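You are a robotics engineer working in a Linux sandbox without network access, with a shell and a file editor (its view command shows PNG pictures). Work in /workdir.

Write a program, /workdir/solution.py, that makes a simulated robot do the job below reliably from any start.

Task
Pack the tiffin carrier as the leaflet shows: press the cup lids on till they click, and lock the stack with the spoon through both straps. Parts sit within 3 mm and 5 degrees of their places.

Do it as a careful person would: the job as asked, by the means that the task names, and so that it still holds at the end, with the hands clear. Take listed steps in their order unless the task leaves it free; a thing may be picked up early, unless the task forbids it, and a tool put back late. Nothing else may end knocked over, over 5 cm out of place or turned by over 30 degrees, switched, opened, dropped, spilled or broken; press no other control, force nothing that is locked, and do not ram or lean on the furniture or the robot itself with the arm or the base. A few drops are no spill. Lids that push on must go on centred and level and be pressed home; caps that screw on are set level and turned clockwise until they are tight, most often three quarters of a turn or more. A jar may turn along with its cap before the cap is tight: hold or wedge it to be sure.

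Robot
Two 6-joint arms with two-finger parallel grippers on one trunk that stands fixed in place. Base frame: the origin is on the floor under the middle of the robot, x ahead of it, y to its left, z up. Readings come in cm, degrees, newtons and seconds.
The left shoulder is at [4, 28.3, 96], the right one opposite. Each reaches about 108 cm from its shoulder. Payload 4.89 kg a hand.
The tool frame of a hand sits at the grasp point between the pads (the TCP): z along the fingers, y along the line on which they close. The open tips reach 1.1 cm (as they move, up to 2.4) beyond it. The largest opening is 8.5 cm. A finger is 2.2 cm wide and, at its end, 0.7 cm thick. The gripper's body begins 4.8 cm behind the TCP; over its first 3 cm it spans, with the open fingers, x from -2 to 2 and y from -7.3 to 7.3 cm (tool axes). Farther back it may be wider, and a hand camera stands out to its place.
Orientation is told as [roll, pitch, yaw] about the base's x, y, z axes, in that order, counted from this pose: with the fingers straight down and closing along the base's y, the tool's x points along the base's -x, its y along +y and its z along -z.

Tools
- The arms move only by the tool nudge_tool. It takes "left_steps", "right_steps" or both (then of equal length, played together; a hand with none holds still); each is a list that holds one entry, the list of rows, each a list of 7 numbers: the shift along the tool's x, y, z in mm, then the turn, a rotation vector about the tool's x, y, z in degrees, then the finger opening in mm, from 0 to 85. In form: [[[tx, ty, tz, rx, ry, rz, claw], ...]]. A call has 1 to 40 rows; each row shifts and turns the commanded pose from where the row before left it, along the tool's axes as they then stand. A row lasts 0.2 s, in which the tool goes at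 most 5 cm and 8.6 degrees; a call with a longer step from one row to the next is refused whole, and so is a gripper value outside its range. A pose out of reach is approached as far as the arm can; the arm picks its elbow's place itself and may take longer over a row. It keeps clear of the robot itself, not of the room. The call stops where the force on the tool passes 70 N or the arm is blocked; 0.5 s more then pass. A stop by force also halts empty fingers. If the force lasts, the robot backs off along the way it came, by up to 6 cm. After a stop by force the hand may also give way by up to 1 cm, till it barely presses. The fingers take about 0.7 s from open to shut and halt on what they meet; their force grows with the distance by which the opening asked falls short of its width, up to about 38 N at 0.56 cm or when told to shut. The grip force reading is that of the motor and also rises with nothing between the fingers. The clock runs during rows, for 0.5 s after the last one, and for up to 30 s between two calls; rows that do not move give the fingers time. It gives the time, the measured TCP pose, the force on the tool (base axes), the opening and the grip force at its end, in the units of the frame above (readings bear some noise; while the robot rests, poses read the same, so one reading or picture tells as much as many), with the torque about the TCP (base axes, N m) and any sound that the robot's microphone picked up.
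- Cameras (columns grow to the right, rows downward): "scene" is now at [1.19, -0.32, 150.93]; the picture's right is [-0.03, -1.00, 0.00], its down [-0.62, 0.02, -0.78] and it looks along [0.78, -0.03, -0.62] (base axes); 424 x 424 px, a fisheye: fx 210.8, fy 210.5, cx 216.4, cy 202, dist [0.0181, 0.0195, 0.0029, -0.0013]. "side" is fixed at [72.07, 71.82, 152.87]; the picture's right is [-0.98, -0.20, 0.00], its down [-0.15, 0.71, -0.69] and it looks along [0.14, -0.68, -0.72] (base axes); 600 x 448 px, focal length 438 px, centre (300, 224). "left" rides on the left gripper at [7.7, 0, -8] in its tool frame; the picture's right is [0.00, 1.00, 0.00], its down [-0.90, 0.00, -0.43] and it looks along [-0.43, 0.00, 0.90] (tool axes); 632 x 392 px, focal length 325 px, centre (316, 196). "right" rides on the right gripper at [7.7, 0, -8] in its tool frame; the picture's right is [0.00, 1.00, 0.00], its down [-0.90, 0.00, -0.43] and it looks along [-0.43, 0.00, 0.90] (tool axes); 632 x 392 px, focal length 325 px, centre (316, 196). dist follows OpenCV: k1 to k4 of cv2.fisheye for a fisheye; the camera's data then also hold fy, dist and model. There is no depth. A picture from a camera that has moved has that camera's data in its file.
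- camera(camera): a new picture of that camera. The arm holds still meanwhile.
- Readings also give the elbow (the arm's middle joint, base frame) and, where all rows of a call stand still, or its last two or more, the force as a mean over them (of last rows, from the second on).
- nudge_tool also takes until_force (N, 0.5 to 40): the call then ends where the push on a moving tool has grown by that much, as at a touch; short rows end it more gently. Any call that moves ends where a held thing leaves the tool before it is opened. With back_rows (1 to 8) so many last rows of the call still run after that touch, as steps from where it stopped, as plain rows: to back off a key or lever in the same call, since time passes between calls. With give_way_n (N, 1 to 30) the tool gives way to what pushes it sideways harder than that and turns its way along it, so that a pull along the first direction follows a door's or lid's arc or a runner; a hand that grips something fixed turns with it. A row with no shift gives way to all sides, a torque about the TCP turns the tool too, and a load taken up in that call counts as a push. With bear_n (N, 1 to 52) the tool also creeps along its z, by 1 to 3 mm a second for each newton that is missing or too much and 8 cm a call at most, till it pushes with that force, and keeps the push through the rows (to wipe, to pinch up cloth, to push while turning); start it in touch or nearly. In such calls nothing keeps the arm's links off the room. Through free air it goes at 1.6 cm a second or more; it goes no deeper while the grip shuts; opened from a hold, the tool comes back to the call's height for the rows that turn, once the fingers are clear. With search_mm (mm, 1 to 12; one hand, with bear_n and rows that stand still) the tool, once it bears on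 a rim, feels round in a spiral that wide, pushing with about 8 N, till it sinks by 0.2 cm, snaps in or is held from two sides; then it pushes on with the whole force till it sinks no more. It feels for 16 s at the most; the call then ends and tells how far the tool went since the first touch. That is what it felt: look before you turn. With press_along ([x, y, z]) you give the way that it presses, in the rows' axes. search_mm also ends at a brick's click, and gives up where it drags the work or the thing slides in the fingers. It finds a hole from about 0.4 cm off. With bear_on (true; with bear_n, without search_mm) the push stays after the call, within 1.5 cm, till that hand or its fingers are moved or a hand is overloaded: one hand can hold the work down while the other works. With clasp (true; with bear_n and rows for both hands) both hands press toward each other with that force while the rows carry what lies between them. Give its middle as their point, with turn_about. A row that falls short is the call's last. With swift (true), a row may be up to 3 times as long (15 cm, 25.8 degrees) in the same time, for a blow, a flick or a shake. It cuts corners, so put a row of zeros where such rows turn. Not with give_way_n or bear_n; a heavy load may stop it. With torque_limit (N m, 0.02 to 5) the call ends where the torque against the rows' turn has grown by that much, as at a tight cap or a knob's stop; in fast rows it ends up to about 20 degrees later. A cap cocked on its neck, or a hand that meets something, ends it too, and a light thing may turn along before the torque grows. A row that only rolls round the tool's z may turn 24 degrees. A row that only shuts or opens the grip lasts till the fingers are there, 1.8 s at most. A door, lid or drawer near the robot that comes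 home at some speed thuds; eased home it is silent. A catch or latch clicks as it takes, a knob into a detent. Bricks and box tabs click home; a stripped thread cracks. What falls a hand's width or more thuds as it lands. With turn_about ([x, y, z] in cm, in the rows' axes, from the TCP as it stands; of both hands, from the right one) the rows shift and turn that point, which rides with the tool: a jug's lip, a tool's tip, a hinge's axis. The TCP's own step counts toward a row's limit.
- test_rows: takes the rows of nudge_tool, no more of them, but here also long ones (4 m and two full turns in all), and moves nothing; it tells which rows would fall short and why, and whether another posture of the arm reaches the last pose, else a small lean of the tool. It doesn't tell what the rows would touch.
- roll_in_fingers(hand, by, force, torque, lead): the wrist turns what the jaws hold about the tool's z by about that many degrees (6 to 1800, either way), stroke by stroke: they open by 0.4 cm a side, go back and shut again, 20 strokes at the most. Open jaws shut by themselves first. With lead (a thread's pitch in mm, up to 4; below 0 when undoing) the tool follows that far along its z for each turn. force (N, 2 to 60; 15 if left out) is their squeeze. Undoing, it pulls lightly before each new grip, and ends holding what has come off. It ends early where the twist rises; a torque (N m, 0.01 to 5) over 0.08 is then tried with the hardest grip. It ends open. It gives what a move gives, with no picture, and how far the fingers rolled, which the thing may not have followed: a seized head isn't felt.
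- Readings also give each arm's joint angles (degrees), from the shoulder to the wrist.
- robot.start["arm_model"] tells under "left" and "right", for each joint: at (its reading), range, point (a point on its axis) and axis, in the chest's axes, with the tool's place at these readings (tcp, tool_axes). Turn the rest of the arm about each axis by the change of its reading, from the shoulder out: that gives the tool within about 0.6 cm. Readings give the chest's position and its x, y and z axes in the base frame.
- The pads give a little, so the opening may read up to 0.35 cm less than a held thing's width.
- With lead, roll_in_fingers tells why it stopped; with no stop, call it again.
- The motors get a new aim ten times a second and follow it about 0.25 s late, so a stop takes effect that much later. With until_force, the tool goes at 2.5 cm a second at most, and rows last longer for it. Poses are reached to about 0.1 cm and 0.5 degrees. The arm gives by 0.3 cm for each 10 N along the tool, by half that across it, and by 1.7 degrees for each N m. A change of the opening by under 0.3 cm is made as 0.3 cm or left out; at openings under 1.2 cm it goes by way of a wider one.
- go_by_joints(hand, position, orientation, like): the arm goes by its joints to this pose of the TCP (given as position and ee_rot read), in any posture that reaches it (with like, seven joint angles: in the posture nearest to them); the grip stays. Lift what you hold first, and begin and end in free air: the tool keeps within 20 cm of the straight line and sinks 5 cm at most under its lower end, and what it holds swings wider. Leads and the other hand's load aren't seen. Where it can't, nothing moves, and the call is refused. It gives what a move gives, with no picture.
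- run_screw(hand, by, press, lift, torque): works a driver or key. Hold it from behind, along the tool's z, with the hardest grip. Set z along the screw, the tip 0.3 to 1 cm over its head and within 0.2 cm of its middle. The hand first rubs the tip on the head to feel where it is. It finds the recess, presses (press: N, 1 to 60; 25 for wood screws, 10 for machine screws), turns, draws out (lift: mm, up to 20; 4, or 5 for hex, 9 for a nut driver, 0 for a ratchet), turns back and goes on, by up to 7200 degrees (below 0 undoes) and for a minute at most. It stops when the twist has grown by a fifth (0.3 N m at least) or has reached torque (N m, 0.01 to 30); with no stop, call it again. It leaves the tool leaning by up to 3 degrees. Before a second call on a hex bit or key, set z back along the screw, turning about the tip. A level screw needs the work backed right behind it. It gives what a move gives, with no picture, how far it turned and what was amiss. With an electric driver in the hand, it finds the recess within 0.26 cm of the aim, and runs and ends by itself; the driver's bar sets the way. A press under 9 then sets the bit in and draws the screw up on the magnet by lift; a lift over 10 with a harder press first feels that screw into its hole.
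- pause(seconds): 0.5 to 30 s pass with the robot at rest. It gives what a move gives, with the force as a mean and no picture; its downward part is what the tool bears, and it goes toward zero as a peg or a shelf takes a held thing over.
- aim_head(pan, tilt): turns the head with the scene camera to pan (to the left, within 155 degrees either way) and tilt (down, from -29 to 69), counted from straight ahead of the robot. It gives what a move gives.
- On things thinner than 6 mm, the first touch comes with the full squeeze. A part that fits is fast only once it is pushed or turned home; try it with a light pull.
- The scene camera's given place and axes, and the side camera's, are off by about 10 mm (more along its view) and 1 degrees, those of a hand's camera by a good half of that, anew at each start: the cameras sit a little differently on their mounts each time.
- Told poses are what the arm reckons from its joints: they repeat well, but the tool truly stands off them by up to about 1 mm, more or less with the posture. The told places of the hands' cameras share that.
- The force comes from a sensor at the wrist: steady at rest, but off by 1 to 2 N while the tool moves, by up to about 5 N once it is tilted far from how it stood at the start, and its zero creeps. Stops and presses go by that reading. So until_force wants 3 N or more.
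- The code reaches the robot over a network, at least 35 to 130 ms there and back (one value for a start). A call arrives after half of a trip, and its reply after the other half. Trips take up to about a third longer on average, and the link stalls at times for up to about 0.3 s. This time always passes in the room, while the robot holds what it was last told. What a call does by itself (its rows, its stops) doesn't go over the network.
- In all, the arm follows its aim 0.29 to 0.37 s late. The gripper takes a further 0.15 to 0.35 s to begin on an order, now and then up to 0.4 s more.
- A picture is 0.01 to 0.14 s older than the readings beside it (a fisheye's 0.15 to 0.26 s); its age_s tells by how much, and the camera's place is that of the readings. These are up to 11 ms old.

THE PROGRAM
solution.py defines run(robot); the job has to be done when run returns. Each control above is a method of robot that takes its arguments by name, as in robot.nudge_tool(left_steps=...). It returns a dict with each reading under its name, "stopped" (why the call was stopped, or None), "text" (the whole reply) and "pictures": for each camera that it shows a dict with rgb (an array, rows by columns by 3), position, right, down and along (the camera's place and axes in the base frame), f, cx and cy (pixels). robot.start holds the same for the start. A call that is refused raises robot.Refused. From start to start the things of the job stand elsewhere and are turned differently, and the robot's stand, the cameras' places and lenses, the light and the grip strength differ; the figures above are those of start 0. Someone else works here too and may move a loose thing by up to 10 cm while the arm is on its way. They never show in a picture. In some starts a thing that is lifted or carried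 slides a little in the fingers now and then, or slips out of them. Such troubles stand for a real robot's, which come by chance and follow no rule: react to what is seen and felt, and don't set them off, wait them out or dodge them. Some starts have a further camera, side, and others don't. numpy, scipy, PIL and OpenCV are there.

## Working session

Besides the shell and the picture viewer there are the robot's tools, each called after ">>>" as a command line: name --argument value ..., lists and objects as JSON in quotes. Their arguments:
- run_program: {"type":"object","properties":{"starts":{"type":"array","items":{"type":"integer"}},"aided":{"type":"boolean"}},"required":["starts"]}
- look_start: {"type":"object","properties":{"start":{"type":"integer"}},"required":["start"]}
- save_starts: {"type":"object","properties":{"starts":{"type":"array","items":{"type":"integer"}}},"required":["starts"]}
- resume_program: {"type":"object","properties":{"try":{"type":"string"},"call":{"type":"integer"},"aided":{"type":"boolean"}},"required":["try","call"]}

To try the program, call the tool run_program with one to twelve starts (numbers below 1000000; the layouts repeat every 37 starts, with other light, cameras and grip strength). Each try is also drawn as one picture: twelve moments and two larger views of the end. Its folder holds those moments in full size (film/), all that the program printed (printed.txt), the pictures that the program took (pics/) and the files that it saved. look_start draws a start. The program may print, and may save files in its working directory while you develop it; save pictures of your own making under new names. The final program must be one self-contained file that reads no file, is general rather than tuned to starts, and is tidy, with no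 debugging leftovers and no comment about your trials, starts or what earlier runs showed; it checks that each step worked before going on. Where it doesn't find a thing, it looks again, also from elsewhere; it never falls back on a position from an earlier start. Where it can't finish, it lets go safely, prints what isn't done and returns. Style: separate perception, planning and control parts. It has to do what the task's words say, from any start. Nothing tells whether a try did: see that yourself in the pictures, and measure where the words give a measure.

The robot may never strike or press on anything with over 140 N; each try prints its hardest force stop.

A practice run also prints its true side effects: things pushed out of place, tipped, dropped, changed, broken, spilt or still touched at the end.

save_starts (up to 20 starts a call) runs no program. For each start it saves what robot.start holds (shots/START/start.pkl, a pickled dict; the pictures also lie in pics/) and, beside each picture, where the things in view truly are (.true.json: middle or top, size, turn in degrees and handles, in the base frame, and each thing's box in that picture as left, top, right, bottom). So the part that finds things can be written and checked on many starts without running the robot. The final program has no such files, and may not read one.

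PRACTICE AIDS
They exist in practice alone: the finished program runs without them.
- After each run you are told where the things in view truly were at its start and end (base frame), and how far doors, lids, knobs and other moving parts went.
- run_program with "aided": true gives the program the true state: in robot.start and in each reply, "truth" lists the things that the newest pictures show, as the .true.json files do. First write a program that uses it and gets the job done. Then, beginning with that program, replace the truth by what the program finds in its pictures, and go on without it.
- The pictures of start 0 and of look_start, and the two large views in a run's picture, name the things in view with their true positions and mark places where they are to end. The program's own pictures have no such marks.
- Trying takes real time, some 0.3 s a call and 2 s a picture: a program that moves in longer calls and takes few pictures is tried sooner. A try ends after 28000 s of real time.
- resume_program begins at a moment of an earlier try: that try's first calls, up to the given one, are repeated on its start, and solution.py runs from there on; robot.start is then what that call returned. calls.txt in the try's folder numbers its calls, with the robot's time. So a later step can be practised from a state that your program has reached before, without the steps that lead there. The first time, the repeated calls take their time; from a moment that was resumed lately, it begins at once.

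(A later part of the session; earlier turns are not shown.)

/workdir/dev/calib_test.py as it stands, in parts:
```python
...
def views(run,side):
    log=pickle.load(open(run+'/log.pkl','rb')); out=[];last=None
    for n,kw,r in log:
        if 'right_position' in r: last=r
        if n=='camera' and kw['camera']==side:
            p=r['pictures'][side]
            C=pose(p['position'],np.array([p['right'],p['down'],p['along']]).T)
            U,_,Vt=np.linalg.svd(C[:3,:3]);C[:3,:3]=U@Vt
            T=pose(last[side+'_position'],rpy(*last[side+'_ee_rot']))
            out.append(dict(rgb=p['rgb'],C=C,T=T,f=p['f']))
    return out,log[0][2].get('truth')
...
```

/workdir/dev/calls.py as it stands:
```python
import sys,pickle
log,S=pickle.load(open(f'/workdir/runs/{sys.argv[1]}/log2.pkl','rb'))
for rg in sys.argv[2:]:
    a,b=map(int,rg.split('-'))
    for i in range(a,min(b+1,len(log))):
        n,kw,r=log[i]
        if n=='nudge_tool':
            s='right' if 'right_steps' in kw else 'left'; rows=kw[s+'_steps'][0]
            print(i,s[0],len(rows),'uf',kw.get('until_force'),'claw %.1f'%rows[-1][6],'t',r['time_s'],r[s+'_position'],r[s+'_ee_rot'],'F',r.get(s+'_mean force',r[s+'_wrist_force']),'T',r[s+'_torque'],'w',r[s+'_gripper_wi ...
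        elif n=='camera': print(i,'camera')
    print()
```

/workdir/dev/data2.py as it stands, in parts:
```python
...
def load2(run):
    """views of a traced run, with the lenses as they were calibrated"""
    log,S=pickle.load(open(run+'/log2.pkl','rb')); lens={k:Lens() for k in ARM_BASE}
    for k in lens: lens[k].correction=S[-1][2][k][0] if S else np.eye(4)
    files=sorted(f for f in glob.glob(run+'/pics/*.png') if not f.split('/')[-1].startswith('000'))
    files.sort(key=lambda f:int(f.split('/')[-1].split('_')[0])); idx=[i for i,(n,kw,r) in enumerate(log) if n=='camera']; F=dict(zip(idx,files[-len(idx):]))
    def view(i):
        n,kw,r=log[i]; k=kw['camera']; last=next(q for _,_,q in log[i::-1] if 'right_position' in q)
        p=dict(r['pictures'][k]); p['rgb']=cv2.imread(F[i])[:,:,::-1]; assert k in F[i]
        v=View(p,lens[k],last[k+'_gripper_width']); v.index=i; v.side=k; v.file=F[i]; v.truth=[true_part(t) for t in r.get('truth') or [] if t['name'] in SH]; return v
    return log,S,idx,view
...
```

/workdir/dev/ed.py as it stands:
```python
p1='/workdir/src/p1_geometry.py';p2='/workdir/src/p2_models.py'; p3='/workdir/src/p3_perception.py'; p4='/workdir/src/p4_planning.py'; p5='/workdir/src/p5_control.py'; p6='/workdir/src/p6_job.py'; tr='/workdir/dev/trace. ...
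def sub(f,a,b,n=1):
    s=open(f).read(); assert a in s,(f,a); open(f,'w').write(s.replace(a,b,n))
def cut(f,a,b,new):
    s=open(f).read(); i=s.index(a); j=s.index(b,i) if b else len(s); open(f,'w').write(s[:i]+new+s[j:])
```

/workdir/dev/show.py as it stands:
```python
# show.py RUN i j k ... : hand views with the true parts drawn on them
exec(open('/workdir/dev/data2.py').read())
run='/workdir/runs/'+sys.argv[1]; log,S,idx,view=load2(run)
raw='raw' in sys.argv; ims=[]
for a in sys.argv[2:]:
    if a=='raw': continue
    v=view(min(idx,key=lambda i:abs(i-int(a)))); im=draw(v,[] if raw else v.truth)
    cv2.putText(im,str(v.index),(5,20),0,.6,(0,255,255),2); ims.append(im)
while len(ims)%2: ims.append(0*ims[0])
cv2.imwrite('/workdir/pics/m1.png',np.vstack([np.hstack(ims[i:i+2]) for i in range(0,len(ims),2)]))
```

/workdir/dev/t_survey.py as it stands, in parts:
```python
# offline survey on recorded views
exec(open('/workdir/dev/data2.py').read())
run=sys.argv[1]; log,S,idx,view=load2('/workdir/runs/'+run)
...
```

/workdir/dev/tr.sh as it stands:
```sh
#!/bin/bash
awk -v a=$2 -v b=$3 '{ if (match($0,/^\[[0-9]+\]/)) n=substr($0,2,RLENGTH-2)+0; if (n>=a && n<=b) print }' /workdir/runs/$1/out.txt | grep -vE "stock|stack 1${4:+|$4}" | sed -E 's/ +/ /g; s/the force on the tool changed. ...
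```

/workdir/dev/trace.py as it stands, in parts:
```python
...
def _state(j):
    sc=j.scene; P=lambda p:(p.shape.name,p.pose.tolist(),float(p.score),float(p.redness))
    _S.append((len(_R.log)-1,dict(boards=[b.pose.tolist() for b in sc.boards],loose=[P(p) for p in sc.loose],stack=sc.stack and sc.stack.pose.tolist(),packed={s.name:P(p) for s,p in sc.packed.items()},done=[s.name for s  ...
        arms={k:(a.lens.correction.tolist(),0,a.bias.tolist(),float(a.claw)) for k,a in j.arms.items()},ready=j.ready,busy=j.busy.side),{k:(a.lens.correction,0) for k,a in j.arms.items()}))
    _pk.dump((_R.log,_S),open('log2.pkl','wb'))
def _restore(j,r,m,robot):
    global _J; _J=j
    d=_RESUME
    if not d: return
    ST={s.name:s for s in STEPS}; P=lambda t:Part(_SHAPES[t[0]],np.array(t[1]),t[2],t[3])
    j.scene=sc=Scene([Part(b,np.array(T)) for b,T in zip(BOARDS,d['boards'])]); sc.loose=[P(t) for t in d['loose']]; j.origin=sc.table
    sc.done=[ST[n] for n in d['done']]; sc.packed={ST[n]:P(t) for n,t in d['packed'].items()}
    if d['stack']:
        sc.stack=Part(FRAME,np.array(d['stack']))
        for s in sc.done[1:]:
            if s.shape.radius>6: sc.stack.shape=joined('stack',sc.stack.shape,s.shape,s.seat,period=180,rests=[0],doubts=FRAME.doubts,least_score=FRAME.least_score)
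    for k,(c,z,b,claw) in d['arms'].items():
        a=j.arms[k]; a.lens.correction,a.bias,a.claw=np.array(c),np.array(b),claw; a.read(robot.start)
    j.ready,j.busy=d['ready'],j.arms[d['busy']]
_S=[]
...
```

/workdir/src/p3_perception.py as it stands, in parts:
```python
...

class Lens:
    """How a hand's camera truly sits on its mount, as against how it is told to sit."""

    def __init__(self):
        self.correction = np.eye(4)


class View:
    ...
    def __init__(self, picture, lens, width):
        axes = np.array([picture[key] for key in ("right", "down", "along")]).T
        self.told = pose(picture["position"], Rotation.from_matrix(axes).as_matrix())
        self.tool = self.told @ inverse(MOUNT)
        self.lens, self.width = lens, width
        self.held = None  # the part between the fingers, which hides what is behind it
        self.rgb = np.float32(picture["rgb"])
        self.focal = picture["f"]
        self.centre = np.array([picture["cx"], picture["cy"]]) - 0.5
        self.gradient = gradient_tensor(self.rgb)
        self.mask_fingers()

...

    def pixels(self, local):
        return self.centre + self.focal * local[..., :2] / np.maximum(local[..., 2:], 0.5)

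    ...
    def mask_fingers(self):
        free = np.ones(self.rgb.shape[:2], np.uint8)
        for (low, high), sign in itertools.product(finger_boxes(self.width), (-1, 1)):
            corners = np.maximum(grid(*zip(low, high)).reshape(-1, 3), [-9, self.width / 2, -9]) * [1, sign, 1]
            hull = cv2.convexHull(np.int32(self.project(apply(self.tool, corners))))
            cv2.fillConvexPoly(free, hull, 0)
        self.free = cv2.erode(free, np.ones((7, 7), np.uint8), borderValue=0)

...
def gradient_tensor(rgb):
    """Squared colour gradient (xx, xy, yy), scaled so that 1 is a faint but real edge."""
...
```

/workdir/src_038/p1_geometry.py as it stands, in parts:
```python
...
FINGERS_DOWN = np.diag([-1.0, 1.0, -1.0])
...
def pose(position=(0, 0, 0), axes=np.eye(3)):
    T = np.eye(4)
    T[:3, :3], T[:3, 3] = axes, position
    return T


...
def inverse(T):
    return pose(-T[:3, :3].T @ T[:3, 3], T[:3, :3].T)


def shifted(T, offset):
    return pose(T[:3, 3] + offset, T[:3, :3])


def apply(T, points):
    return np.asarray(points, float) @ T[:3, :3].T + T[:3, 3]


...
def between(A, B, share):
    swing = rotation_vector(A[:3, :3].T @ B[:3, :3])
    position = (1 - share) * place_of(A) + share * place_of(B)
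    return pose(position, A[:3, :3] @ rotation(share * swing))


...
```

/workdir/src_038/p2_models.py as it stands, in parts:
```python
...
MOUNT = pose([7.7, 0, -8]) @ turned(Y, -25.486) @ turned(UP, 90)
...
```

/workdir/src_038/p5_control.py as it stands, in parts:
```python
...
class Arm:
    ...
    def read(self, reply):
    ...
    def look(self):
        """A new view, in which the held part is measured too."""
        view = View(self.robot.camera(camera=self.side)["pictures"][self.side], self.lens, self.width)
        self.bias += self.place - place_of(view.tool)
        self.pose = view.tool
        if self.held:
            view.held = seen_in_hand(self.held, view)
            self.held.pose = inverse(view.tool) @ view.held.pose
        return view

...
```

```bash
cd /workdir; cat > /tmp/e.py <<'E'
exec(open('/workdir/dev/ed.py').read())
cut(p3,'class Lens:','    def pixels(self','''def told_pose(picture):
    axes = np.array([picture[key] for key in ("right", "down", "along")]).T
    return pose(picture["position"], Rotation.from_matrix(axes).as_matrix())


class Lens:
    """Where a hand's camera sits on the hand."""

    def __init__(self):
        self.told_mount, self.count = MOUNT, 0  # as the robot tells it, averaged over the pictures
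        self.correction = np.eye(4)  # from MOUNT to where it truly is

    def note(self, picture, tool):
        self.count += 1
        self.told_mount = between(self.told_mount, inverse(tool) @ told_pose(picture), 1 / self.count)


class View:
    """A picture of a hand's camera, with its edges."""

    def __init__(self, picture, lens, width):
        self.told, self.lens, self.width = told_pose(picture), lens, width
        self.held = None  # the part between the fingers, which hides what is behind it
        self.rgb = np.float32(picture["rgb"])
        self.focal = picture["f"]
        self.centre = np.array([picture["cx"], picture["cy"]]) - 0.5
        self.gradient = gradient_tensor(self.rgb)
        self.mask_fingers()

    @property
    def tool(self):
        return self.told @ inverse(self.lens.told_mount)

    @property
    def camera(self):
        return self.tool @ MOUNT @ self.lens.correction

''')
sub(p3,'''    axes = np.array([picture[key] for key in ("right", "down", "along")]).T
    local = (points - picture["position"]) @ axes
''','''    local = apply(inverse(told_pose(picture)), points)
''')
sub(p5,'''        view = View(self.robot.camera(camera=self.side)["pictures"][self.side], self.lens, self.width)
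''','''        picture = self.robot.camera(camera=self.side)["pictures"][self.side]
        self.lens.note(picture, shifted(self.pose, self.bias))
        view = View(picture, self.lens, self.width)
''')
sub(tr,"arms={k:(a.lens.correction.tolist(),0,","arms={k:(a.lens.correction.tolist(),a.lens.told_mount.tolist(),")
sub(tr,"a.read(robot.start)\n","a.read(robot.start); a.lens.told_mount,a.lens.count=(np.array(z) if z else MOUNT),100\n")
d2='/workdir/dev/data2.py'
sub(d2,"    files=sorted(","""    for n,kw,r in log:
        if 'right_position' in r: last=r
        if n=='camera' and kw['camera'] in lens:
            k=kw['camera']; lens[k].note(r['pictures'][k],pose(last[k+'_position'],Rotation.from_euler('xyz',last[k+'_ee_rot'],degrees=True).as_matrix()@FINGERS_DOWN))
    files=sorted(""")
E
python3 /tmp/e.py; OMP_NUM_THREADS=1 python3 dev/t_survey.py 038_start18;  OMP_NUM_THREADS=1 python3 dev/t_survey.py 038_start4; dev/tr.sh 038_start16 635 718 | cut -c1-125; grep -n "PICK spoon" runs/038_start22/out.txt
```

```text
038_start18 r boot [ 0.  -0.9] final [ 0.03 -0.69 -0.28] old [0. 0. 0.] 11/12 lid:0.57/12.3
038_start18 l boot [ 0.  -0.3] final [-0.01 -0.4   0.12] old [0. 0. 0.] 4/4 
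038_start4 r boot [-0.3  0.3] final [-0.31  0.43 -0.27] old [-0.27  0.42 -0.24] 12/12 lid:0.66/9.3
038_start4 l boot [-0.3 -0.3] final [-0.38 -0.15 -0.02] old [-0.35 -0.12 -0.01] 4/4 
[635] lowered 0.04 miss [-0.02 0.02 0.04] F [ 0.3 -1. -0.5] w 1.67
[646] stack 3 stack s0.48 tilt 0.0/0 err [-0.02 0.1 0.14] yaw 5.2
[646] SEAT handle s0.65 off [ 0.09 -0.01 -0.1 ] tilt 0.1 yaw -4.8 misfit 0.95 true [0. 0. 0.05] 0
[646] PICK handle [66.69 -8.4 90.45] right slant 0 merit 1.65 t=846 sim=1435
[651] follow 2 True handle s0.63 tilt 0.1/0 err [-0.01 0.05 0.03] yaw 0.5 raw s0.63 z 90.58 t 0.1
[658] held handle s0.60 tilt 0.1/0 err [0.04 0.12 0.05] yaw 0.2 moved [ 0.1 -0.01 0. 0. 0. 0.02]
[661] held handle s0.61 tilt 0.2/0 err [0.05 0.04 0.07] yaw 0.3 moved [ 0. 0.01 -0. -0. 0. -0.11]
[661] stack 2 stack s0.54 tilt 0.0/0 err [ 0.03 0.03 -0. ] yaw 5.2
[664] lowered 1.85 miss [-0.03 0.01 1.85] F [ 0.1 -1. -0.4] w 1.67
[666] held handle s0.60 tilt 0.1/0 err [0.05 0.05 0.02] yaw -0.2 moved [-0. -0.01 -0. 0. 0. 0.06]
[669] lowered 1.92 miss [-0.01 0.02 1.92] F [-0.4 -0.9 -0.9] w 1.67
[671] held handle s0.60 tilt 0.4/0 err [0.04 0.12 0.03] yaw 0.3 moved [ 0.01 0.01 -0. -0. 0. 0.01]
[674] lowered 1.82 miss [0.03 0.02 1.82] F [ 0.1 -2. -0.3] w 1.67
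[676] held handle s0.58 tilt 0.1/1 err [ 0.02 0.05 -0.01] yaw -0.3 moved [-0.01 -0. -0. -0. 0. 0.06]
[679] lowered 1.94 miss [-0.03 0. 1.94] F [-0.4 -0.8 0. ] w 1.67
[681] held handle s0.56 tilt 0.1/1 err [0.06 0.01 0.06] yaw 0.1 moved [-0.01 0. -0. -0. 0. 0.11]
[684] lowered 1.97 miss [-0.05 -0.04 1.97] F [-0.3 -1.1 0.1] w 1.67
[686] held handle s0.58 tilt 0.1/0 err [0.05 0.02 0.06] yaw 0.4 moved [ 0.01 0. -0. -0. 0. -0.27]
[689] lowered 1.85 miss [-0.01 0.03 1.85] F [ 0.3 -0.4 -0.9] w 1.67
[691] held handle s0.56 tilt 0.2/1 err [ 0.04 0.05 -0.04] yaw -0.4 moved [ 0.01 -0.01 -0. -0. 0. 0.31]
[694] lowered 1.86 miss [-0.06 0.03 1.86] F [-0.6 -0.2 -0.5] w 1.67
[696] held handle s0.54 tilt 0.5/1 err [ 0. 0.08 -0.01] yaw 0.0 moved [-0.02 0. -0. -0. -0. 0.04]
[699] lowered 1.83 miss [-0. 0.04 1.83] F [-0.2 -0.7 -1. ] w 1.67
[701] held handle s0.59 tilt 0.1/1 err [-0.03 0.1 0.07] yaw 0.0 moved [ 0. 0. -0. -0. -0. -0.06]
[704] lowered 1.95 miss [ 0.02 -0.07 1.95] F [-0.3 -1.3 -0.4] w 1.67
[706] held handle s0.59 tilt 0.2/0 err [ 0.02 0.06 -0.03] yaw 0.0 moved [-0.03 -0. -0.01 -0. 0. 0.03]
[709] lowered 1.86 miss [-0.06 -0.03 1.86] F [ 0.2 -1.2 -0.7] w 1.67
[711] held handle s0.48 tilt 0.5/0 err [ 0.01 0.37 -0.22] yaw -0.6 moved [-0.27 0. -0.14 -0. -0. -0.1 ]
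[714] lowered 1.30 miss [0.07 0.04 1.3 ] F [ 0. -1. -1.3] w 1.67
[716] held handle s0.17 tilt 2.1 at [66.5 -8.24 83.52] moved [ 0.96 0.01 -0.73 0.14 -0.38 -0.35]
[717] lowered -32.79 miss [ 0.03 0. -32.79] F [-0.27 -0.71 -2.22] w 1.67
222:[687] PICK spoon [ 98.37 -35.02  76.78] right slant 23 merit 0.36 t=852 sim=1574
```

```bash
cd /workdir; python3 dev/calls.py 038_start16 709-722 | cut -c1-175; python3 dev/show.py 038_start16 642 644 646 716; sed -n '215,$p' runs/038_start22/out.txt | sed -E 's/ +/ /g' | cut -c1-125 | head -42
```

```text
709 r 14 uf 4.0 claw 0.0 t 1527.1 [66.88, -8.14, 98.65] [0.2, -0.4, 96.5] F [0.2, -1.2, -0.7] T [0.19, -0.01, 0.02] w 1.67 gf 25.8 in row 10 (right hand): the force on the too
710 r 4 uf 6.0 claw 0.0 t 1528.6 [66.86, -8.12, 99.56] [0.2, -0.4, 96.5] F [-0.23, -0.72, -2.68] T [0.11, 0.0, 0.0] w 1.67 gf 25.6  
711 camera
712 r 4 uf 5.0 claw 0.0 t 1530.3 [66.55, -8.63, 99.5] [0.1, 0.1, 96.5] F [-0.01, -0.5, -2.02] T [0.07, 0.0, 0.01] w 1.67 gf 25.5  
713 r 11 uf 4.0 claw 0.0 t 1533.2 [66.45, -8.67, 98.85] [-0.3, 0.0, 96.0] F [-0.28, -1.1, -1.19] T [0.16, 0.01, 0.01] w 1.67 gf 25.8  
714 r 4 uf 5.0 claw 0.0 t 1534.5 [66.58, -8.62, 98.65] [0.0, -0.2, 96.5] F [0.0, -1.0, -1.3] T [0.14, -0.05, 0.01] w 1.67 gf 26.2 in row 3 (right hand): the force on the tool 
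715 r 5 uf 6.0 claw 0.0 t 1536.2 [66.55, -8.63, 100.1] [0.1, -0.2, 96.5] F [0.11, -0.77, -2.35] T [0.09, 0.03, 0.01] w 1.67 gf 25.4  
716 camera
717 r 6 uf 5.0 claw 0.0 t 1538.3 [66.84, -9.99, 100.1] [0.0, 0.3, 96.0] F [-0.27, -0.71, -2.22] T [0.07, 0.01, 0.0] w 1.67 gf 25.5  
718 r 1 uf None claw 30.0 t 1539.7 [66.84, -9.99, 100.09] [0.0, 0.3, 96.0] F [-0.32, -0.76, -1.56] T [0.12, -0.01, 0.0] w 2.96 gf 0.1  
719 r 2 uf None claw 30.0 t 1540.8 [66.84, -9.99, 100.08] [0.0, 0.3, 96.0] F [-0.27, -0.74, -1.29] T [0.09, 0.0, 0.0] w 2.96 gf 0.1  
720 r 6 uf 9.0 claw 30.0 t 1542.7 [66.67, -8.29, 100.27] [0.0, 0.3, 96.0] F [-0.12, -1.28, -1.26] T [0.2, -0.02, 0.01] w 2.96 gf 0.0  
721 r 4 uf 9.0 claw 30.0 t 1544.2 [66.78, -8.39, 101.28] [0.1, -0.2, 96.0] F [-0.45, -0.88, -1.59] T [0.14, -0.02, 0.01] w 2.96 gf 0.0  
722 r 4 uf None claw 85.0 t 1545.7 [66.76, -8.4, 106.03] [0.0, -0.2, 96.0] F [-0.07, -0.96, -1.17] T [0.08, 0.03, 0.0] w 8.51 gf 0.0  

[669] lowered 1.89 miss [-0. -0.03 1.89] F [-0.3 -0.8 2.3] w 1.68
[671] held handle s0.55 tilt 0.3/0 err [ 0.12 0.03 -0.04] yaw -0.5 moved [ 0. -0. -0. -0. 0. 0.15]
[676] lowered -0.03 miss [ 0.03 -0. -0.03] F [-0.7 -1.4 2.4] w 1.68
[687] stack 3 stack s0.50 tilt 0.0/0 err [ 0.11 -0.1 0.18] yaw 0.5
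[687] SEAT handle s0.62 off [-0.01 0.02 -0.04] tilt 0.1 yaw -0.3 misfit 0.11 true [0. 0. 0.05] 0
[687] stock
[687] stock
[687] PICK spoon [ 98.37 -35.02 76.78] right slant 23 merit 0.36 t=852 sim=1574
[692] follow 2 True spoon s0.69 tilt 0.0/0 err [ 0.04 -0.02 -0. ] yaw -0.0 raw s0.69 z 76.79 t 0.1
[699] held spoon s0.53 tilt 3.2/3 err [ 0. -0.06 -0.41] yaw 0.3 moved [ 0.01 0.05 0.36 0.55 3.08 -0.31]
[701] held spoon s0.54 tilt 0.4/4 err [ 0.06 -0.06 -0.46] yaw -0.2 moved [ 0.01 0.01 -0. 0. -0. -0.09]
[703] thread hit False short 15.07 [0.02 0.04 0.03] tip [0.06 0.17] F [-1.02 -1.56 1.82]
[704] thread hit True short 14.96 [ 0.25 -2.24 0.01] tip [0.07 0.15] F [-1. -2.5 2.1]
[706] thread hit True short 14.91 [ 0.12 -1.41 -0. ] tip [0.04 0.35] F [-0.8 -2.1 2.4]
[708] thread hit True short 14.96 [ 0.19 -1.46 -0.07] tip [ 0.01 -0.07] F [-0.8 -2.1 2.1]
[710] thread hit True short 14.86 [ 0.17 -1.35 -0.03] tip [-0.01 0.52] F [-1.2 -2. 1.9]
[712] thread hit True short 14.97 [ 0.15 -1.46 0.02] tip [ 0. -0.23] F [-0.8 -1.7 1.6]
[714] thread hit False short 13.45 [ 0.01 0.05 -0.01] tip [0.07 0.77] F [-1.15 -1.29 2.35]
[715] thread hit False short 10.94 [-0.01 0.01 0.02] tip [-0.09 0.69] F [-1.15 -1.37 2.38]
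[716] thread hit False short 8.42 [ 0.02 -0.03 -0.01] tip [0.07 0.71] F [-1.14 -1.3 2.58]
[717] thread hit False short 5.89 [-0.05 -0.07 0.07] tip [0.02 0.79] F [-0.49 -1.75 3.6 ]
[718] thread hit True short 4.01 [ 0.13 -0.74 0.1 ] tip [-0.05 0.85] F [-1. -1.5 3. ]
[720] thread hit True short 4.08 [ 0.1 -1.18 0.01] tip [-0.02 1.05] F [-0.7 -1.1 2.9]
[722] thread hit True short 4.45 [ 0.13 -1.54 -0.01] tip [-0.04 0.57] F [-0.9 -1. 3.1]
[724] thread hit True short 3.93 [ 0.05 -1.01 0.06] tip [-0.08 1.18] F [-1.2 -0.7 3.1]
[726] thread hit True short 4.60 [ 0.25 -1.68 -0.01] tip [0.15 0.36] F [-0.8 -0.8 3.2]
[728] thread hit True short 3.75 [ 0.04 -0.84 0.08] tip [-0.1 1.45] F [-1. -0.8 3.5]
[730] thread hit True short 5.00 [ 0.18 -2.07 0.03] tip [0.04 0.12] F [-1.1 -0.6 3.2]
[732] thread hit True short 4.14 [ 0.07 -1.23 0.06] tip [0.4 0.86] F [-0.7 -0.5 3.5]
[734] thread hit True short 3.97 [ 0.15 -1.06 0.07] tip [0.35 1.08] F [-0.7 -1. 3.2]
[736] thread hit True short 4.42 [ 0.11 -1.51 0.06] tip [0.42 0.64] F [-0.6 -0.9 2.8]
[738] thread hit True short 4.06 [ 0.15 -1.14 0.03] tip [0.42 1.18] F [-1.1 -1.1 3. ]
[740] thread hit True short 4.68 [ 0.12 -1.77 -0. ] tip [0.33 0.35] F [-0.9 -0.6 3.3]
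[742] thread hit True short 3.67 [ 0.11 -0.75 0.11] tip [0.42 1.49] F [-0.8 -1.1 3. ]
[744] thread hit True short 4.38 [ 0.16 -1.45 0.04] tip [0.48 0.12] F [-0.7 -0.6 3.4]
[746] thread hit True short 3.81 [ 0.07 -0.9 0.02] tip [-0.5 0.8] F [-1.1 -0.9 2.6]
[748] thread hit True short 3.30 [ 0.08 -0.39 0.16] tip [-0.33 1.17] F [-0.8 -1.1 3.2]
[750] thread hit True short 3.81 [ 0.06 -0.91 0.06] tip [-0.47 0.69] F [-0.8 -1.1 3.2]
[752] thread hit True short 3.56 [ 0.01 -0.65 0.09] tip [-0.47 1.27] F [-1.1 -0.9 3.1]
[754] thread hit True short 4.35 [ 0.15 -1.45 -0. ] tip [-0.4 0.43] F [-1.2 -1.2 2.7]
[756] thread hit True short 3.77 [ 0.01 -0.84 0.1 ] tip [-0.45 1.37] F [-0.7 -1.4 3.2]
[758] thread hit True short 3.89 [ 0.09 -0.98 -0. ] tip [-0.4 0.17] F [-1. -1.1 2.7]
```

View /workdir/pics/m1.png

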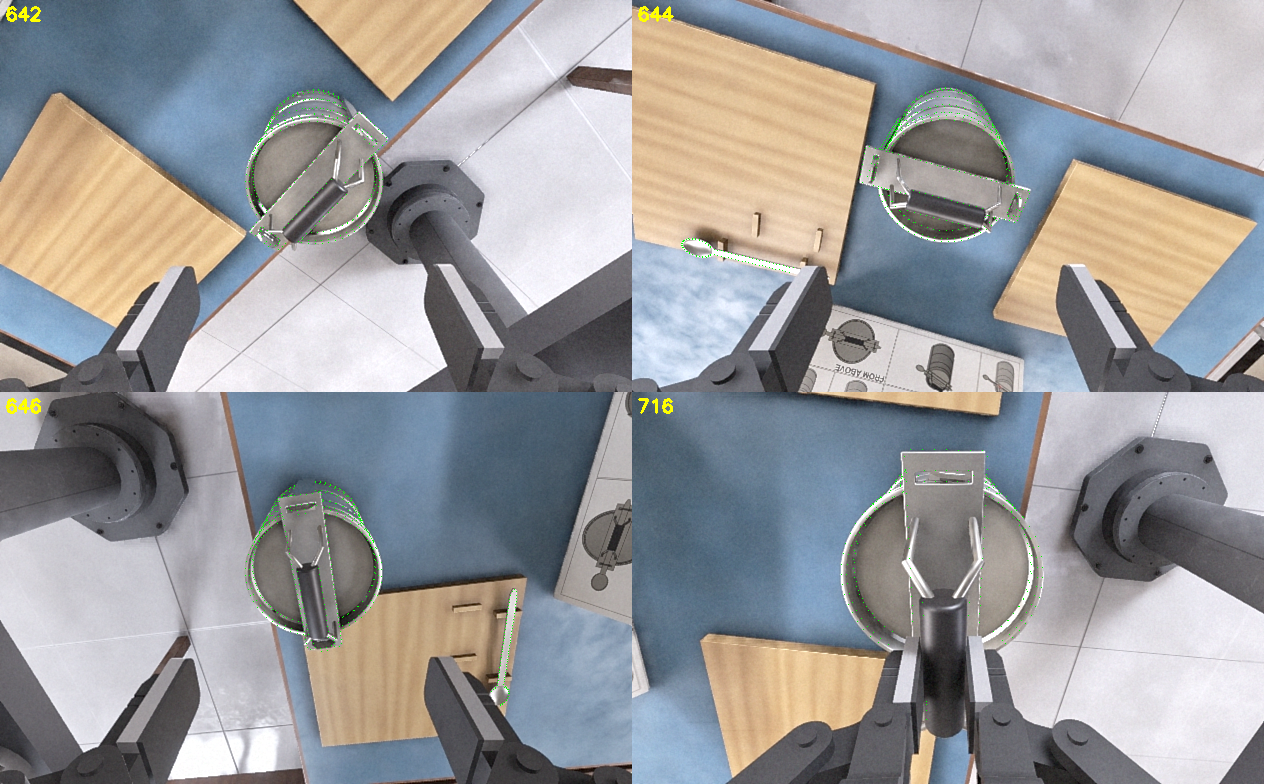

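```bash
cd /workdir; wc -l src/*; cat src/p6_job.py
```

```text
  119 src/p1_geometry.py
  345 src/p2_models.py
  471 src/p3_perception.py
  418 src/p4_planning.py
  166 src/p5_control.py
  460 src/p6_job.py
 1979 total


# ======================================================================================
# The job
# ======================================================================================

class Unfinished(Exception):
    """The job can't go on."""


PARKED = {"left": pose([42, 40, 108], FINGERS_DOWN), "right": pose([42, -40, 108], FINGERS_DOWN)}
ATTEMPTS = 10
CLOSE_ENOUGH = 0.65  # share of the allowed error above which a part is put right


class Job:
    def __init__(self, robot):
        self.robot = robot
        self.arms = {side: Arm(robot, side) for side in ARM_BASE}
        self.ready = []  # the sides whose cameras are calibrated
        self.busy = None  # the arm that moved last
        self.scene = None
        self.doubtful = []  # spots that need another look
        self.origin = None  # the pose from which a part was last picked up
        self.stack_views = []  # of the stack as it is now; none if it has been touched since
        self.stack_lost = False

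    # ---- moving about

    def travel(self, arm, goal, opening=None):
        """Take the hand through free air, with the other one out of its way."""
        for other in self.arms.values():
            if other is not arm and norm(other.place - place_of(PARKED[other.side])) > 2:
                self.route(other, PARKED[other.side], WIDE_OPEN)
        self.route(arm, goal, opening)

    def route(self, arm, goal, opening):
        self.busy = arm
        arm.withdraw()
        corners = plan_route(Space(self.scene, arm.side), arm.pose, goal, max(arm.width, opening or 0), arm.held)
        if corners is None:
            raise NoWay("there is no clear way")
        if opening is not None:
            arm.claw = opening
        arm.move(corners)

    def nearest_arm(self, point):
        return self.arms[min(self.ready, key=lambda side: norm(point - ARM_BASE[side]))]

    def look_round(self, arm, target, distance, rolls):
        """Views of the target from several sides."""
        if posture(arm.side, arm.pose).roll * (rolls[-1] - rolls[0]) > 0:
            rolls = rolls[::-1]
        opening, views = None if arm.held else WIDE_OPEN, []
        for roll in rolls:
            tool = plan_view(Space(self.scene, arm.side), target, distance, roll, opening or arm.width, arm.held)
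            if tool is not None:
                with contextlib.suppress(NoWay):
                    self.travel(arm, tool, opening)
                    views.append(arm.look())
        if len(views) < 2:
            raise NoWay("the camera can't get there")
        return views

    # ---- finding the parts

    def locate_boards(self):
        pictures = [picture for name, picture in self.robot.start["pictures"].items() if name != "side"]
        for pan in (0, 40, -40, None):
            boards = find_boards(pictures)
            if min(board.score for board in boards) > 0.1:
                return boards
            if pan is not None:
                self.robot.aim_head(pan=pan, tilt=42)
                pictures.append(self.robot.camera(camera="scene")["pictures"]["scene"])
        raise Unfinished("the boards with the parts can't be seen")

    def survey(self):
        """Look over both boards and the gap between them, and calibrate the cameras on the way."""
        self.scene = scene = Scene(self.locate_boards())
        self.origin = scene.table
        gap_views = []
        for board, shapes, half_size in zip(scene.boards, (SMALL_PARTS, TINS), (32, 36)):
            arm = self.arms[min(ARM_BASE, key=lambda side: norm(board.place - ARM_BASE[side]))]
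            views = self.look_round(arm, board.middle, half_size + 6, range(-150, 151, 60))
            way = np.sign(posture(arm.side, arm.pose).roll)
            views += self.look_round(arm, place_of(scene.table), half_size + 6, (80 * way, -20 * way))
            gap_views += views[-2:]
            if arm.side not in self.ready:
                calibrate_by_pads(views)
                calibrate_by_board(views, board)
                plain = [shape for shape in shapes if shape in (CUP, HANDLE, *TINS)]
                calibrate(views, find_parts(plain, views, board.pose, half_size, tolerance=1.5))
            found = find_parts(shapes, views, board.pose, half_size, scene.parts())
            if arm.side not in self.ready:
                calibrate(views, [part for part in found if part.shape is not DUMPLING], 0.2)
                self.ready.append(arm.side)
            scene.loose += found
            for part in found:
                self.follow(part, views, leeway(part.shape), 0.2)
            seen = refined(board.shape, board.pose, views, found)
            board.pose = level_pose([*seen.place[:2], TABLE_HEIGHT], yaw_of(seen.pose))
        scene.loose += find_parts([FRAME], gap_views, scene.table, 26, scene.parts())

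    def look_over(self, spot, turn):
        """Check the parts round a spot on the table, and look there for those that are missing."""
        scene = self.scene
        centre = level_pose([*spot[:2], TABLE_HEIGHT], yaw_of(scene.table))
        views = self.look_round(self.nearest_arm(spot), place_of(centre), 34, np.arange(-140, 141, 70) + turn)
        for part in [part for part in scene.loose if norm((part.place - spot)[:2]) < 14]:
            if not self.follow(part, views, leeway(part.shape)):
                scene.remove(part)
        if scene.missing():
            scene.loose += find_parts(scene.missing(), views, centre, 22, scene.parts())

    def look_inside(self):
        """Look for the missing parts in the open top of the stack."""
        scene = self.scene
        floor = scene.stack.pose @ pose(place_of(scene.waiting()[0].seat)[2] * UP)
        known = [part for part in scene.parts() if part.shape in (CLOSED_CUP, *scene.missing())]
        finds = find_parts(scene.missing(), self.stack_views, floor, 8, known, tolerance=3)
        scene.loose += [part for part in finds if scene.in_stack(part.place)]

    def search(self):
        """Look at the doubtful spots, and then all over the table while a part is missing."""
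        scene = self.scene
        while self.doubtful:
            self.look_over(self.doubtful.pop(), 0)
        everywhere = [apply(scene.table, [x, y, 0]) for y in (-42, -22, 0, 22, 42) for x in (-7, 7)]
        everywhere.sort(key=lambda spot: norm(spot - place_of(self.origin)))
        for number, spot in enumerate([place_of(self.origin), *everywhere]):
            if scene.missing():
                with contextlib.suppress(NoWay):
                    self.look_over(spot, 3 * number)
            if scene.missing() and scene.stack and number == 0:
                self.look_inside()
        if scene.missing():
            raise Unfinished(f"the {scene.missing()[0].name} can't be found")

    def follow(self, part, views, freedom, slack=0.5):
        """Refine a part's pose from the views; tells whether they bear it out."""
        others = self.scene.parts(without=part)
        seen = fit(part, views, freedom, others, slack)
        if distance_between(seen, part) > 2 * slack:
            seen = fit(seen, views, freedom, others, slack)
        if seen.score < part.shape.least_score - 0.07 or part.shape is DUMPLING and not looks_right(seen, views):
            return False
        level = settled(seen, self.scene.rest_heights(seen))
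        if level:
            seen = fit(level, views, leeway(part.shape, height=0.001, tilt=0.01), others, slack=0.2)
        part.pose, part.score = seen.pose, seen.score
        return True

    def measure_stack(self, views, yaw):
        """The stack as the views show it, turned by about this much at most."""
        stack = self.scene.stack
        seen = fit(stack, views, [1.0, 1.0, 0.3, 0.01, 0.01, yaw], self.scene.parts(without=stack))
        if seen.score < 0.33:
            self.stack_lost = True
            raise Setback("the carrier isn't where it was")
        return seen

    def find_stack(self):
        scene = self.scene
        views = self.look_round(self.busy, scene.stack.middle, 34, range(-140, 141, 70))
        finds = find_parts([scene.stack.shape], views, scene.stack.pose, 14, height=scene.stack.shape.height)
        if not finds:
            raise Setback("the carrier can't be found")
        scene.move_stack(finds[0])
        self.stack_lost = False

    def inspect(self):
        """Measure the stack and what lies open in it."""
        scene = self.scene
        top = max((part.middle[2] for part in scene.packed.values()), default=scene.stack.middle[2])
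        views = self.look_round(self.busy, np.append(scene.stack.place[:2], top), 26, (-115, 0, 115))
        scene.move_stack(self.measure_stack(views, yaw=10.0))
        for part in list(scene.packed.values()):
            if not self.follow(part, views, leeway(part.shape)):
                scene.remove(part)
        self.stack_views = views

    def take_stock(self):
        """Free the hands and make sure where everything is."""
        if self.stack_lost:
            self.find_stack()
        self.free_hands()
        if self.scene.stack and not self.stack_views:
            self.inspect()
        self.search()

    # ---- handling

    def grasp(self, part, plan):
        """Close the fingers on the part, after two looks at it on the way."""
        arm, grip, scene = self.arms[plan.side], GRIPS[part.shape], self.scene
        inside, views = scene.in_stack(part.place), []
        freedom = leeway(part.shape, height=0.1, tilt=0.7)
        for stop in (0, 1, 2):
            way = way_to(scene, part.shape, part.pose, plan.grasp)
            if stop == 0:
                self.travel(arm, way[0], grip.release + 0.3 if inside else grip.opening)
            else:
                arm.way_out = way[stop - 1::-1]
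                arm.creep([way[stop]])
            if stop < 2:
                views.append(arm.look())
                if not (self.follow(replace(part), views[-1:], freedom) and self.follow(part, views, freedom)):
                    if part in scene.loose:
                        scene.remove(part)
                    raise Setback(f"the {part.shape.name} isn't where it was")
        self.origin = part.pose
        arm.take_hold(part, grip, plan.grasp)
        scene.remove(part)
        if not inside:
            arm.way_out = arm.way_out[:1]
        return arm

    def bring(self, arm, target):
        """Carry the held part to just before target(), a pose that is measured anew on the way."""
        def way():
            return way_to(self.scene, arm.held.shape, target(), inverse(arm.held.pose))

        inside = self.scene.in_stack(place_of(target()))
        self.travel(arm, way()[0 if inside else 1])
        views = [arm.look()]
        if inside:
            self.scene.move_stack(self.measure_stack(views, yaw=0.1))
            self.enter(arm, *way()[:2])
            self.scene.move_stack(self.measure_stack([*views, arm.look()], yaw=0.1))
        arm.way_out = way()[1::-1]

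    def enter(self, arm, outer, near):
        """Go down between the straps; where the part lands on one of them, try a little to the side."""
        for aside in (0, 0.2, -0.2, 0.35, -0.35):
            offset = aside * self.scene.stack.pose[:3, 0]
            arm.way_out = [shifted(outer, offset)]
            arm.creep(arm.way_out)
            if not arm.feel([shifted(near, offset)], 5.0, 0.25):
                return
        raise Setback(f"the {arm.held.shape.name} won't go in between the straps")

    def seat(self, arm, target):
        """Set the held part on its seat; where it comes to rest too high, try a little to the side."""
        def lowered(offset):
            goal = shifted(target @ inverse(arm.held.pose), self.scene.stack.pose[:3, :2] @ offset)
            return arm.lower(goal, seating.rim)

        seating, heights = SEATINGS.get(arm.held.shape, Seating([(0, 0)])), []
        for offset in seating.offsets:
            heights.append(lowered(offset))
            if heights[-1] < max(seating.too_high, min(heights[0] - 0.3, 0.8)):
                return
            arm.creep([shifted(arm.pose, max(0.35, seating.rim + 0.8 - heights[-1]) * UP)])
            arm.look()
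        if min(heights) > 0.8:
            raise Setback(f"the {arm.held.shape.name} won't go down")
        lowered(seating.offsets[np.argmin(heights)])

    def set_down(self, arm, spots):
        """Put the held part at the first of these poses that the hand can get to."""
        for spot in spots:
            turn = plan_turn(self.scene, arm.side, arm.held, spot)
            if turn is not None:
                target = spot @ turned(UP, turn)
                self.bring(arm, lambda: target)
                arm.lower(target @ inverse(arm.held.pose))
                self.scene.loose.append(arm.let_go())
                arm.withdraw()
                return
        raise Unfinished(f"there is no free place for the {arm.held.shape.name}")

    def free_hands(self):
        """Put a held part back where it came from, if it lay level on the table there, or else near by."""
        for arm in self.arms.values():
            arm.withdraw()
            if arm.held:
                spots, place = free_spots(self.scene, arm.held, self.origin), place_of(self.origin)
                if tilt_of(self.origin) < 1 and place[2] < TABLE_HEIGHT + 3 and not self.scene.in_stack(place):
                    spots.insert(0, self.origin)
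                self.set_down(arm, spots)

    def shift(self, part, spots):
        """Stand a part level on the first of these spots that it can be taken to."""
        for number, spot in enumerate(spots):
            plan = plan_transfer(self.scene, self.ready, part, spot)
            if plan:
                return self.set_down(self.grasp(part, plan), spots[number:])
        self.scene.remove(part)
        self.origin = part.pose
        raise Setback(f"the hands can't get at the {part.shape.name}")

    def fetch(self, step, offset=np.eye(4)):
        """Bring a part for the step to just before its seat, or a pose off it. Gives the arm and that pose."""
        def target():
            return scene.seat_of(step) @ offset @ turned(UP, plan.turn)

        scene = self.scene
        for part in scene.candidates(step):
            plan = plan_transfer(scene, self.ready, part, scene.seat_of(step) @ offset)
            if plan:
                arm = self.grasp(part, plan)
                self.bring(arm, target)
                return arm, target()
        part = scene.candidates(step)[0]
        self.shift(part, free_spots(scene, part, part.pose))
        raise Setback(f"the {part.shape.name} had to be put where it can be gripped")

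    def thread(self, arm, seat, start, end, enough):
        """Slide the held spoon from `start` to `end` short of its seat; tells how far short it stays.

        Where it butts before it is in far enough, it is drawn back and aimed a little differently.
        """
        def at(short):
            return [threading_pose(seat, arm.held, short, *aim)]

        aim, aims, obstacle = np.zeros(2), [], np.inf
        while True:
            arm.feel(at(start), 4.0, 0.25)
            arm.way_out, free = at(LINED_UP), arm.force
            for short in steps(start, end, 2.6)[1:]:
                if arm.feel(at(short), 3.0, 0.07) or (arm.force - free) @ seat[:3, 0] > 2.5:
                    break
            short = arm.short_of(seat)
            if short < obstacle - 1.2:
                obstacle, aims = short, list(aim + AIMS[1:])
            if short < enough or not aims:
                return short
            aim, start = aims.pop(0), obstacle + 1.1

    def leave_spoon(self, arm, step):
        """Let go of the spoon where it is in the straps."""
        arm.way_out = way_to(self.scene, arm.held.shape, arm.pose @ arm.held.pose, inverse(arm.held.pose))[1::-1]
        self.scene.packed[step] = replace(arm.let_go(), shape=THREADED_SPOON)

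    # ---- the steps

    def set_up_frame(self, step):
        """Stand the frame near its site, well within reach. If there is no room for it, make some."""
        scene, frame = self.scene, self.scene.candidates(step)[0]
        spots = free_spots(scene, frame, scene.site)
        if not spots:
            others = [part for part in scene.loose if part is not frame]
            nearest = min(others, key=lambda part: norm(part.surface - place_of(scene.site)).min())
            return self.shift(nearest, free_spots(scene, nearest, nearest.pose))
        self.shift(frame, spots)
        scene.stack = Part(FRAME, level_pose([*scene.loose.pop().place[:2], TABLE_HEIGHT], yaw_of(scene.site)))
        scene.done.append(step)

    def install(self, step):
        arm, target = self.fetch(step)
        self.seat(arm, target)
        self.scene.packed[step] = arm.let_go()

    def close_cup(self, step):
        arm, target = self.fetch(step)
        arm.heard = ""
        self.seat(arm, target)
        if not arm.press_till_snap():
            raise Setback("the lid didn't click")
        self.scene.done.append(step)
        self.scene.packed[step.cup].shape = CLOSED_CUP
        arm.feel([shifted(arm.pose, 0.2 * UP)], 9.0, 0.1)  # so that the fingertips don't drag the cup
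        arm.let_go()

    def start_spoon(self, step):
        """Take the spoon by its stem and thread it till the fingers touch the near strap."""
        arm, target = self.fetch(step, pose(LINED_UP * X))
        arm.creep([target @ inverse(arm.held.pose)])
        arm.look()
        seat = self.scene.seat_of(step)
        if not PAST_TOUCH < self.thread(arm, seat, LINED_UP, PAST_TOUCH - 0.3, THROUGH) < THROUGH + 0.8:
            jammed = arm.feel(arm.way_out, 3.5, 0.15) and arm.short_of(seat) < LINED_UP / 2
            if not jammed:
                raise Setback("the spoon didn't go into the straps")
        self.leave_spoon(arm, step)

    def finish_spoon(self, step):
        """Take the spoon by its bowl and slide it home. If it sags, its tip has missed the far strap."""
        scene, found, seat = self.scene, self.scene.candidates(step)[0], self.scene.seat_of(step)
        scene.remove(found)
        scene.packed[step] = spoon = replace(found, shape=THREADED_SPOON)
        plan = plan_transfer(scene, self.ready, spoon, seat)
        if plan is None:
            raise Setback("the hands can't get at the spoon")
        arm = self.grasp(spoon, plan)
        along = apply(inverse(spoon.pose), found.place)[0]  # as seen from all round, better than by two looks
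        arm.held.pose = arm.held.pose @ pose(along * X)
        try:
            back = THROUGH + 1.5 - arm.short_of(seat)
            if tilt_of(found.pose) > 4 and back > 0:
                arm.feel([shifted(arm.pose, back * found.pose[:3, 0])], 3.5, 0.15)
            self.thread(arm, seat, arm.short_of(seat), 0, PAST_TOUCH)
        finally:
            scene.packed[step] = spoon
            if arm.held:
                self.leave_spoon(arm, step)

    def lock(self, step):
        def threaded():
            return self.scene.candidates(step)[0].place[2] > TABLE_HEIGHT + 10

        if not threaded():
            self.start_spoon(step)
            self.take_stock()
            self.stack_views = []
        if threaded():
            self.finish_spoon(step)

    def is_done(self, step, tries):
        """A part that has been put right several times may use up its whole tolerance."""
        if step not in self.scene.packed:
            return step in self.scene.done
        return misfit(self.scene.packed[step], self.scene.seat_of(step)) < CLOSE_ENOUGH + 0.15 * max(tries - 1, 0)

    def complete(self, tier):
        """Work at a group of steps till the pictures show that all of them are done."""
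        methods = {FRAME: self.set_up_frame, LID: self.close_cup, SPOON: self.lock}
        tries = dict.fromkeys(tier, 0)
        for _ in range(ATTEMPTS + 2 * len(tier)):
            try:
                self.take_stock()
                step = next((step for step in tier if not self.is_done(step, tries[step])), None)
                if step is None:
                    return self.scene.finish(tier)
                tries[step] += 1
                self.stack_views = []
                methods.get(step.shape, self.install)(step)
            except Setback as setback:
                print(f"Setback: {setback}.")
                self.doubtful = [self.busy.place]
        raise Unfinished("too many tries have failed")

    def do(self):
        self.survey()
        for tier in TIERS:
            self.complete(tier)

    def leave(self):
        """Put down what is held and take both hands clear."""
        for _ in range(ATTEMPTS):
            try:
                self.free_hands()
                for arm in self.arms.values():
                    self.route(arm, PARKED[arm.side], WIDE_OPEN)
                return
            except (Setback, Unfinished) as setback:
                print(f"Setback: {setback}.")


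def run(robot):
    job = Job(robot)
    try:
        job.do()
        print("The carrier is packed and locked.")
    except (Setback, Unfinished, robot.Refused) as trouble:
        done = job.scene.done if job.scene else []
        print(f"Stopped: {trouble}. Not done:", ", ".join(step.name for step in STEPS if step not in done))
    if job.scene:
        job.leave()
```

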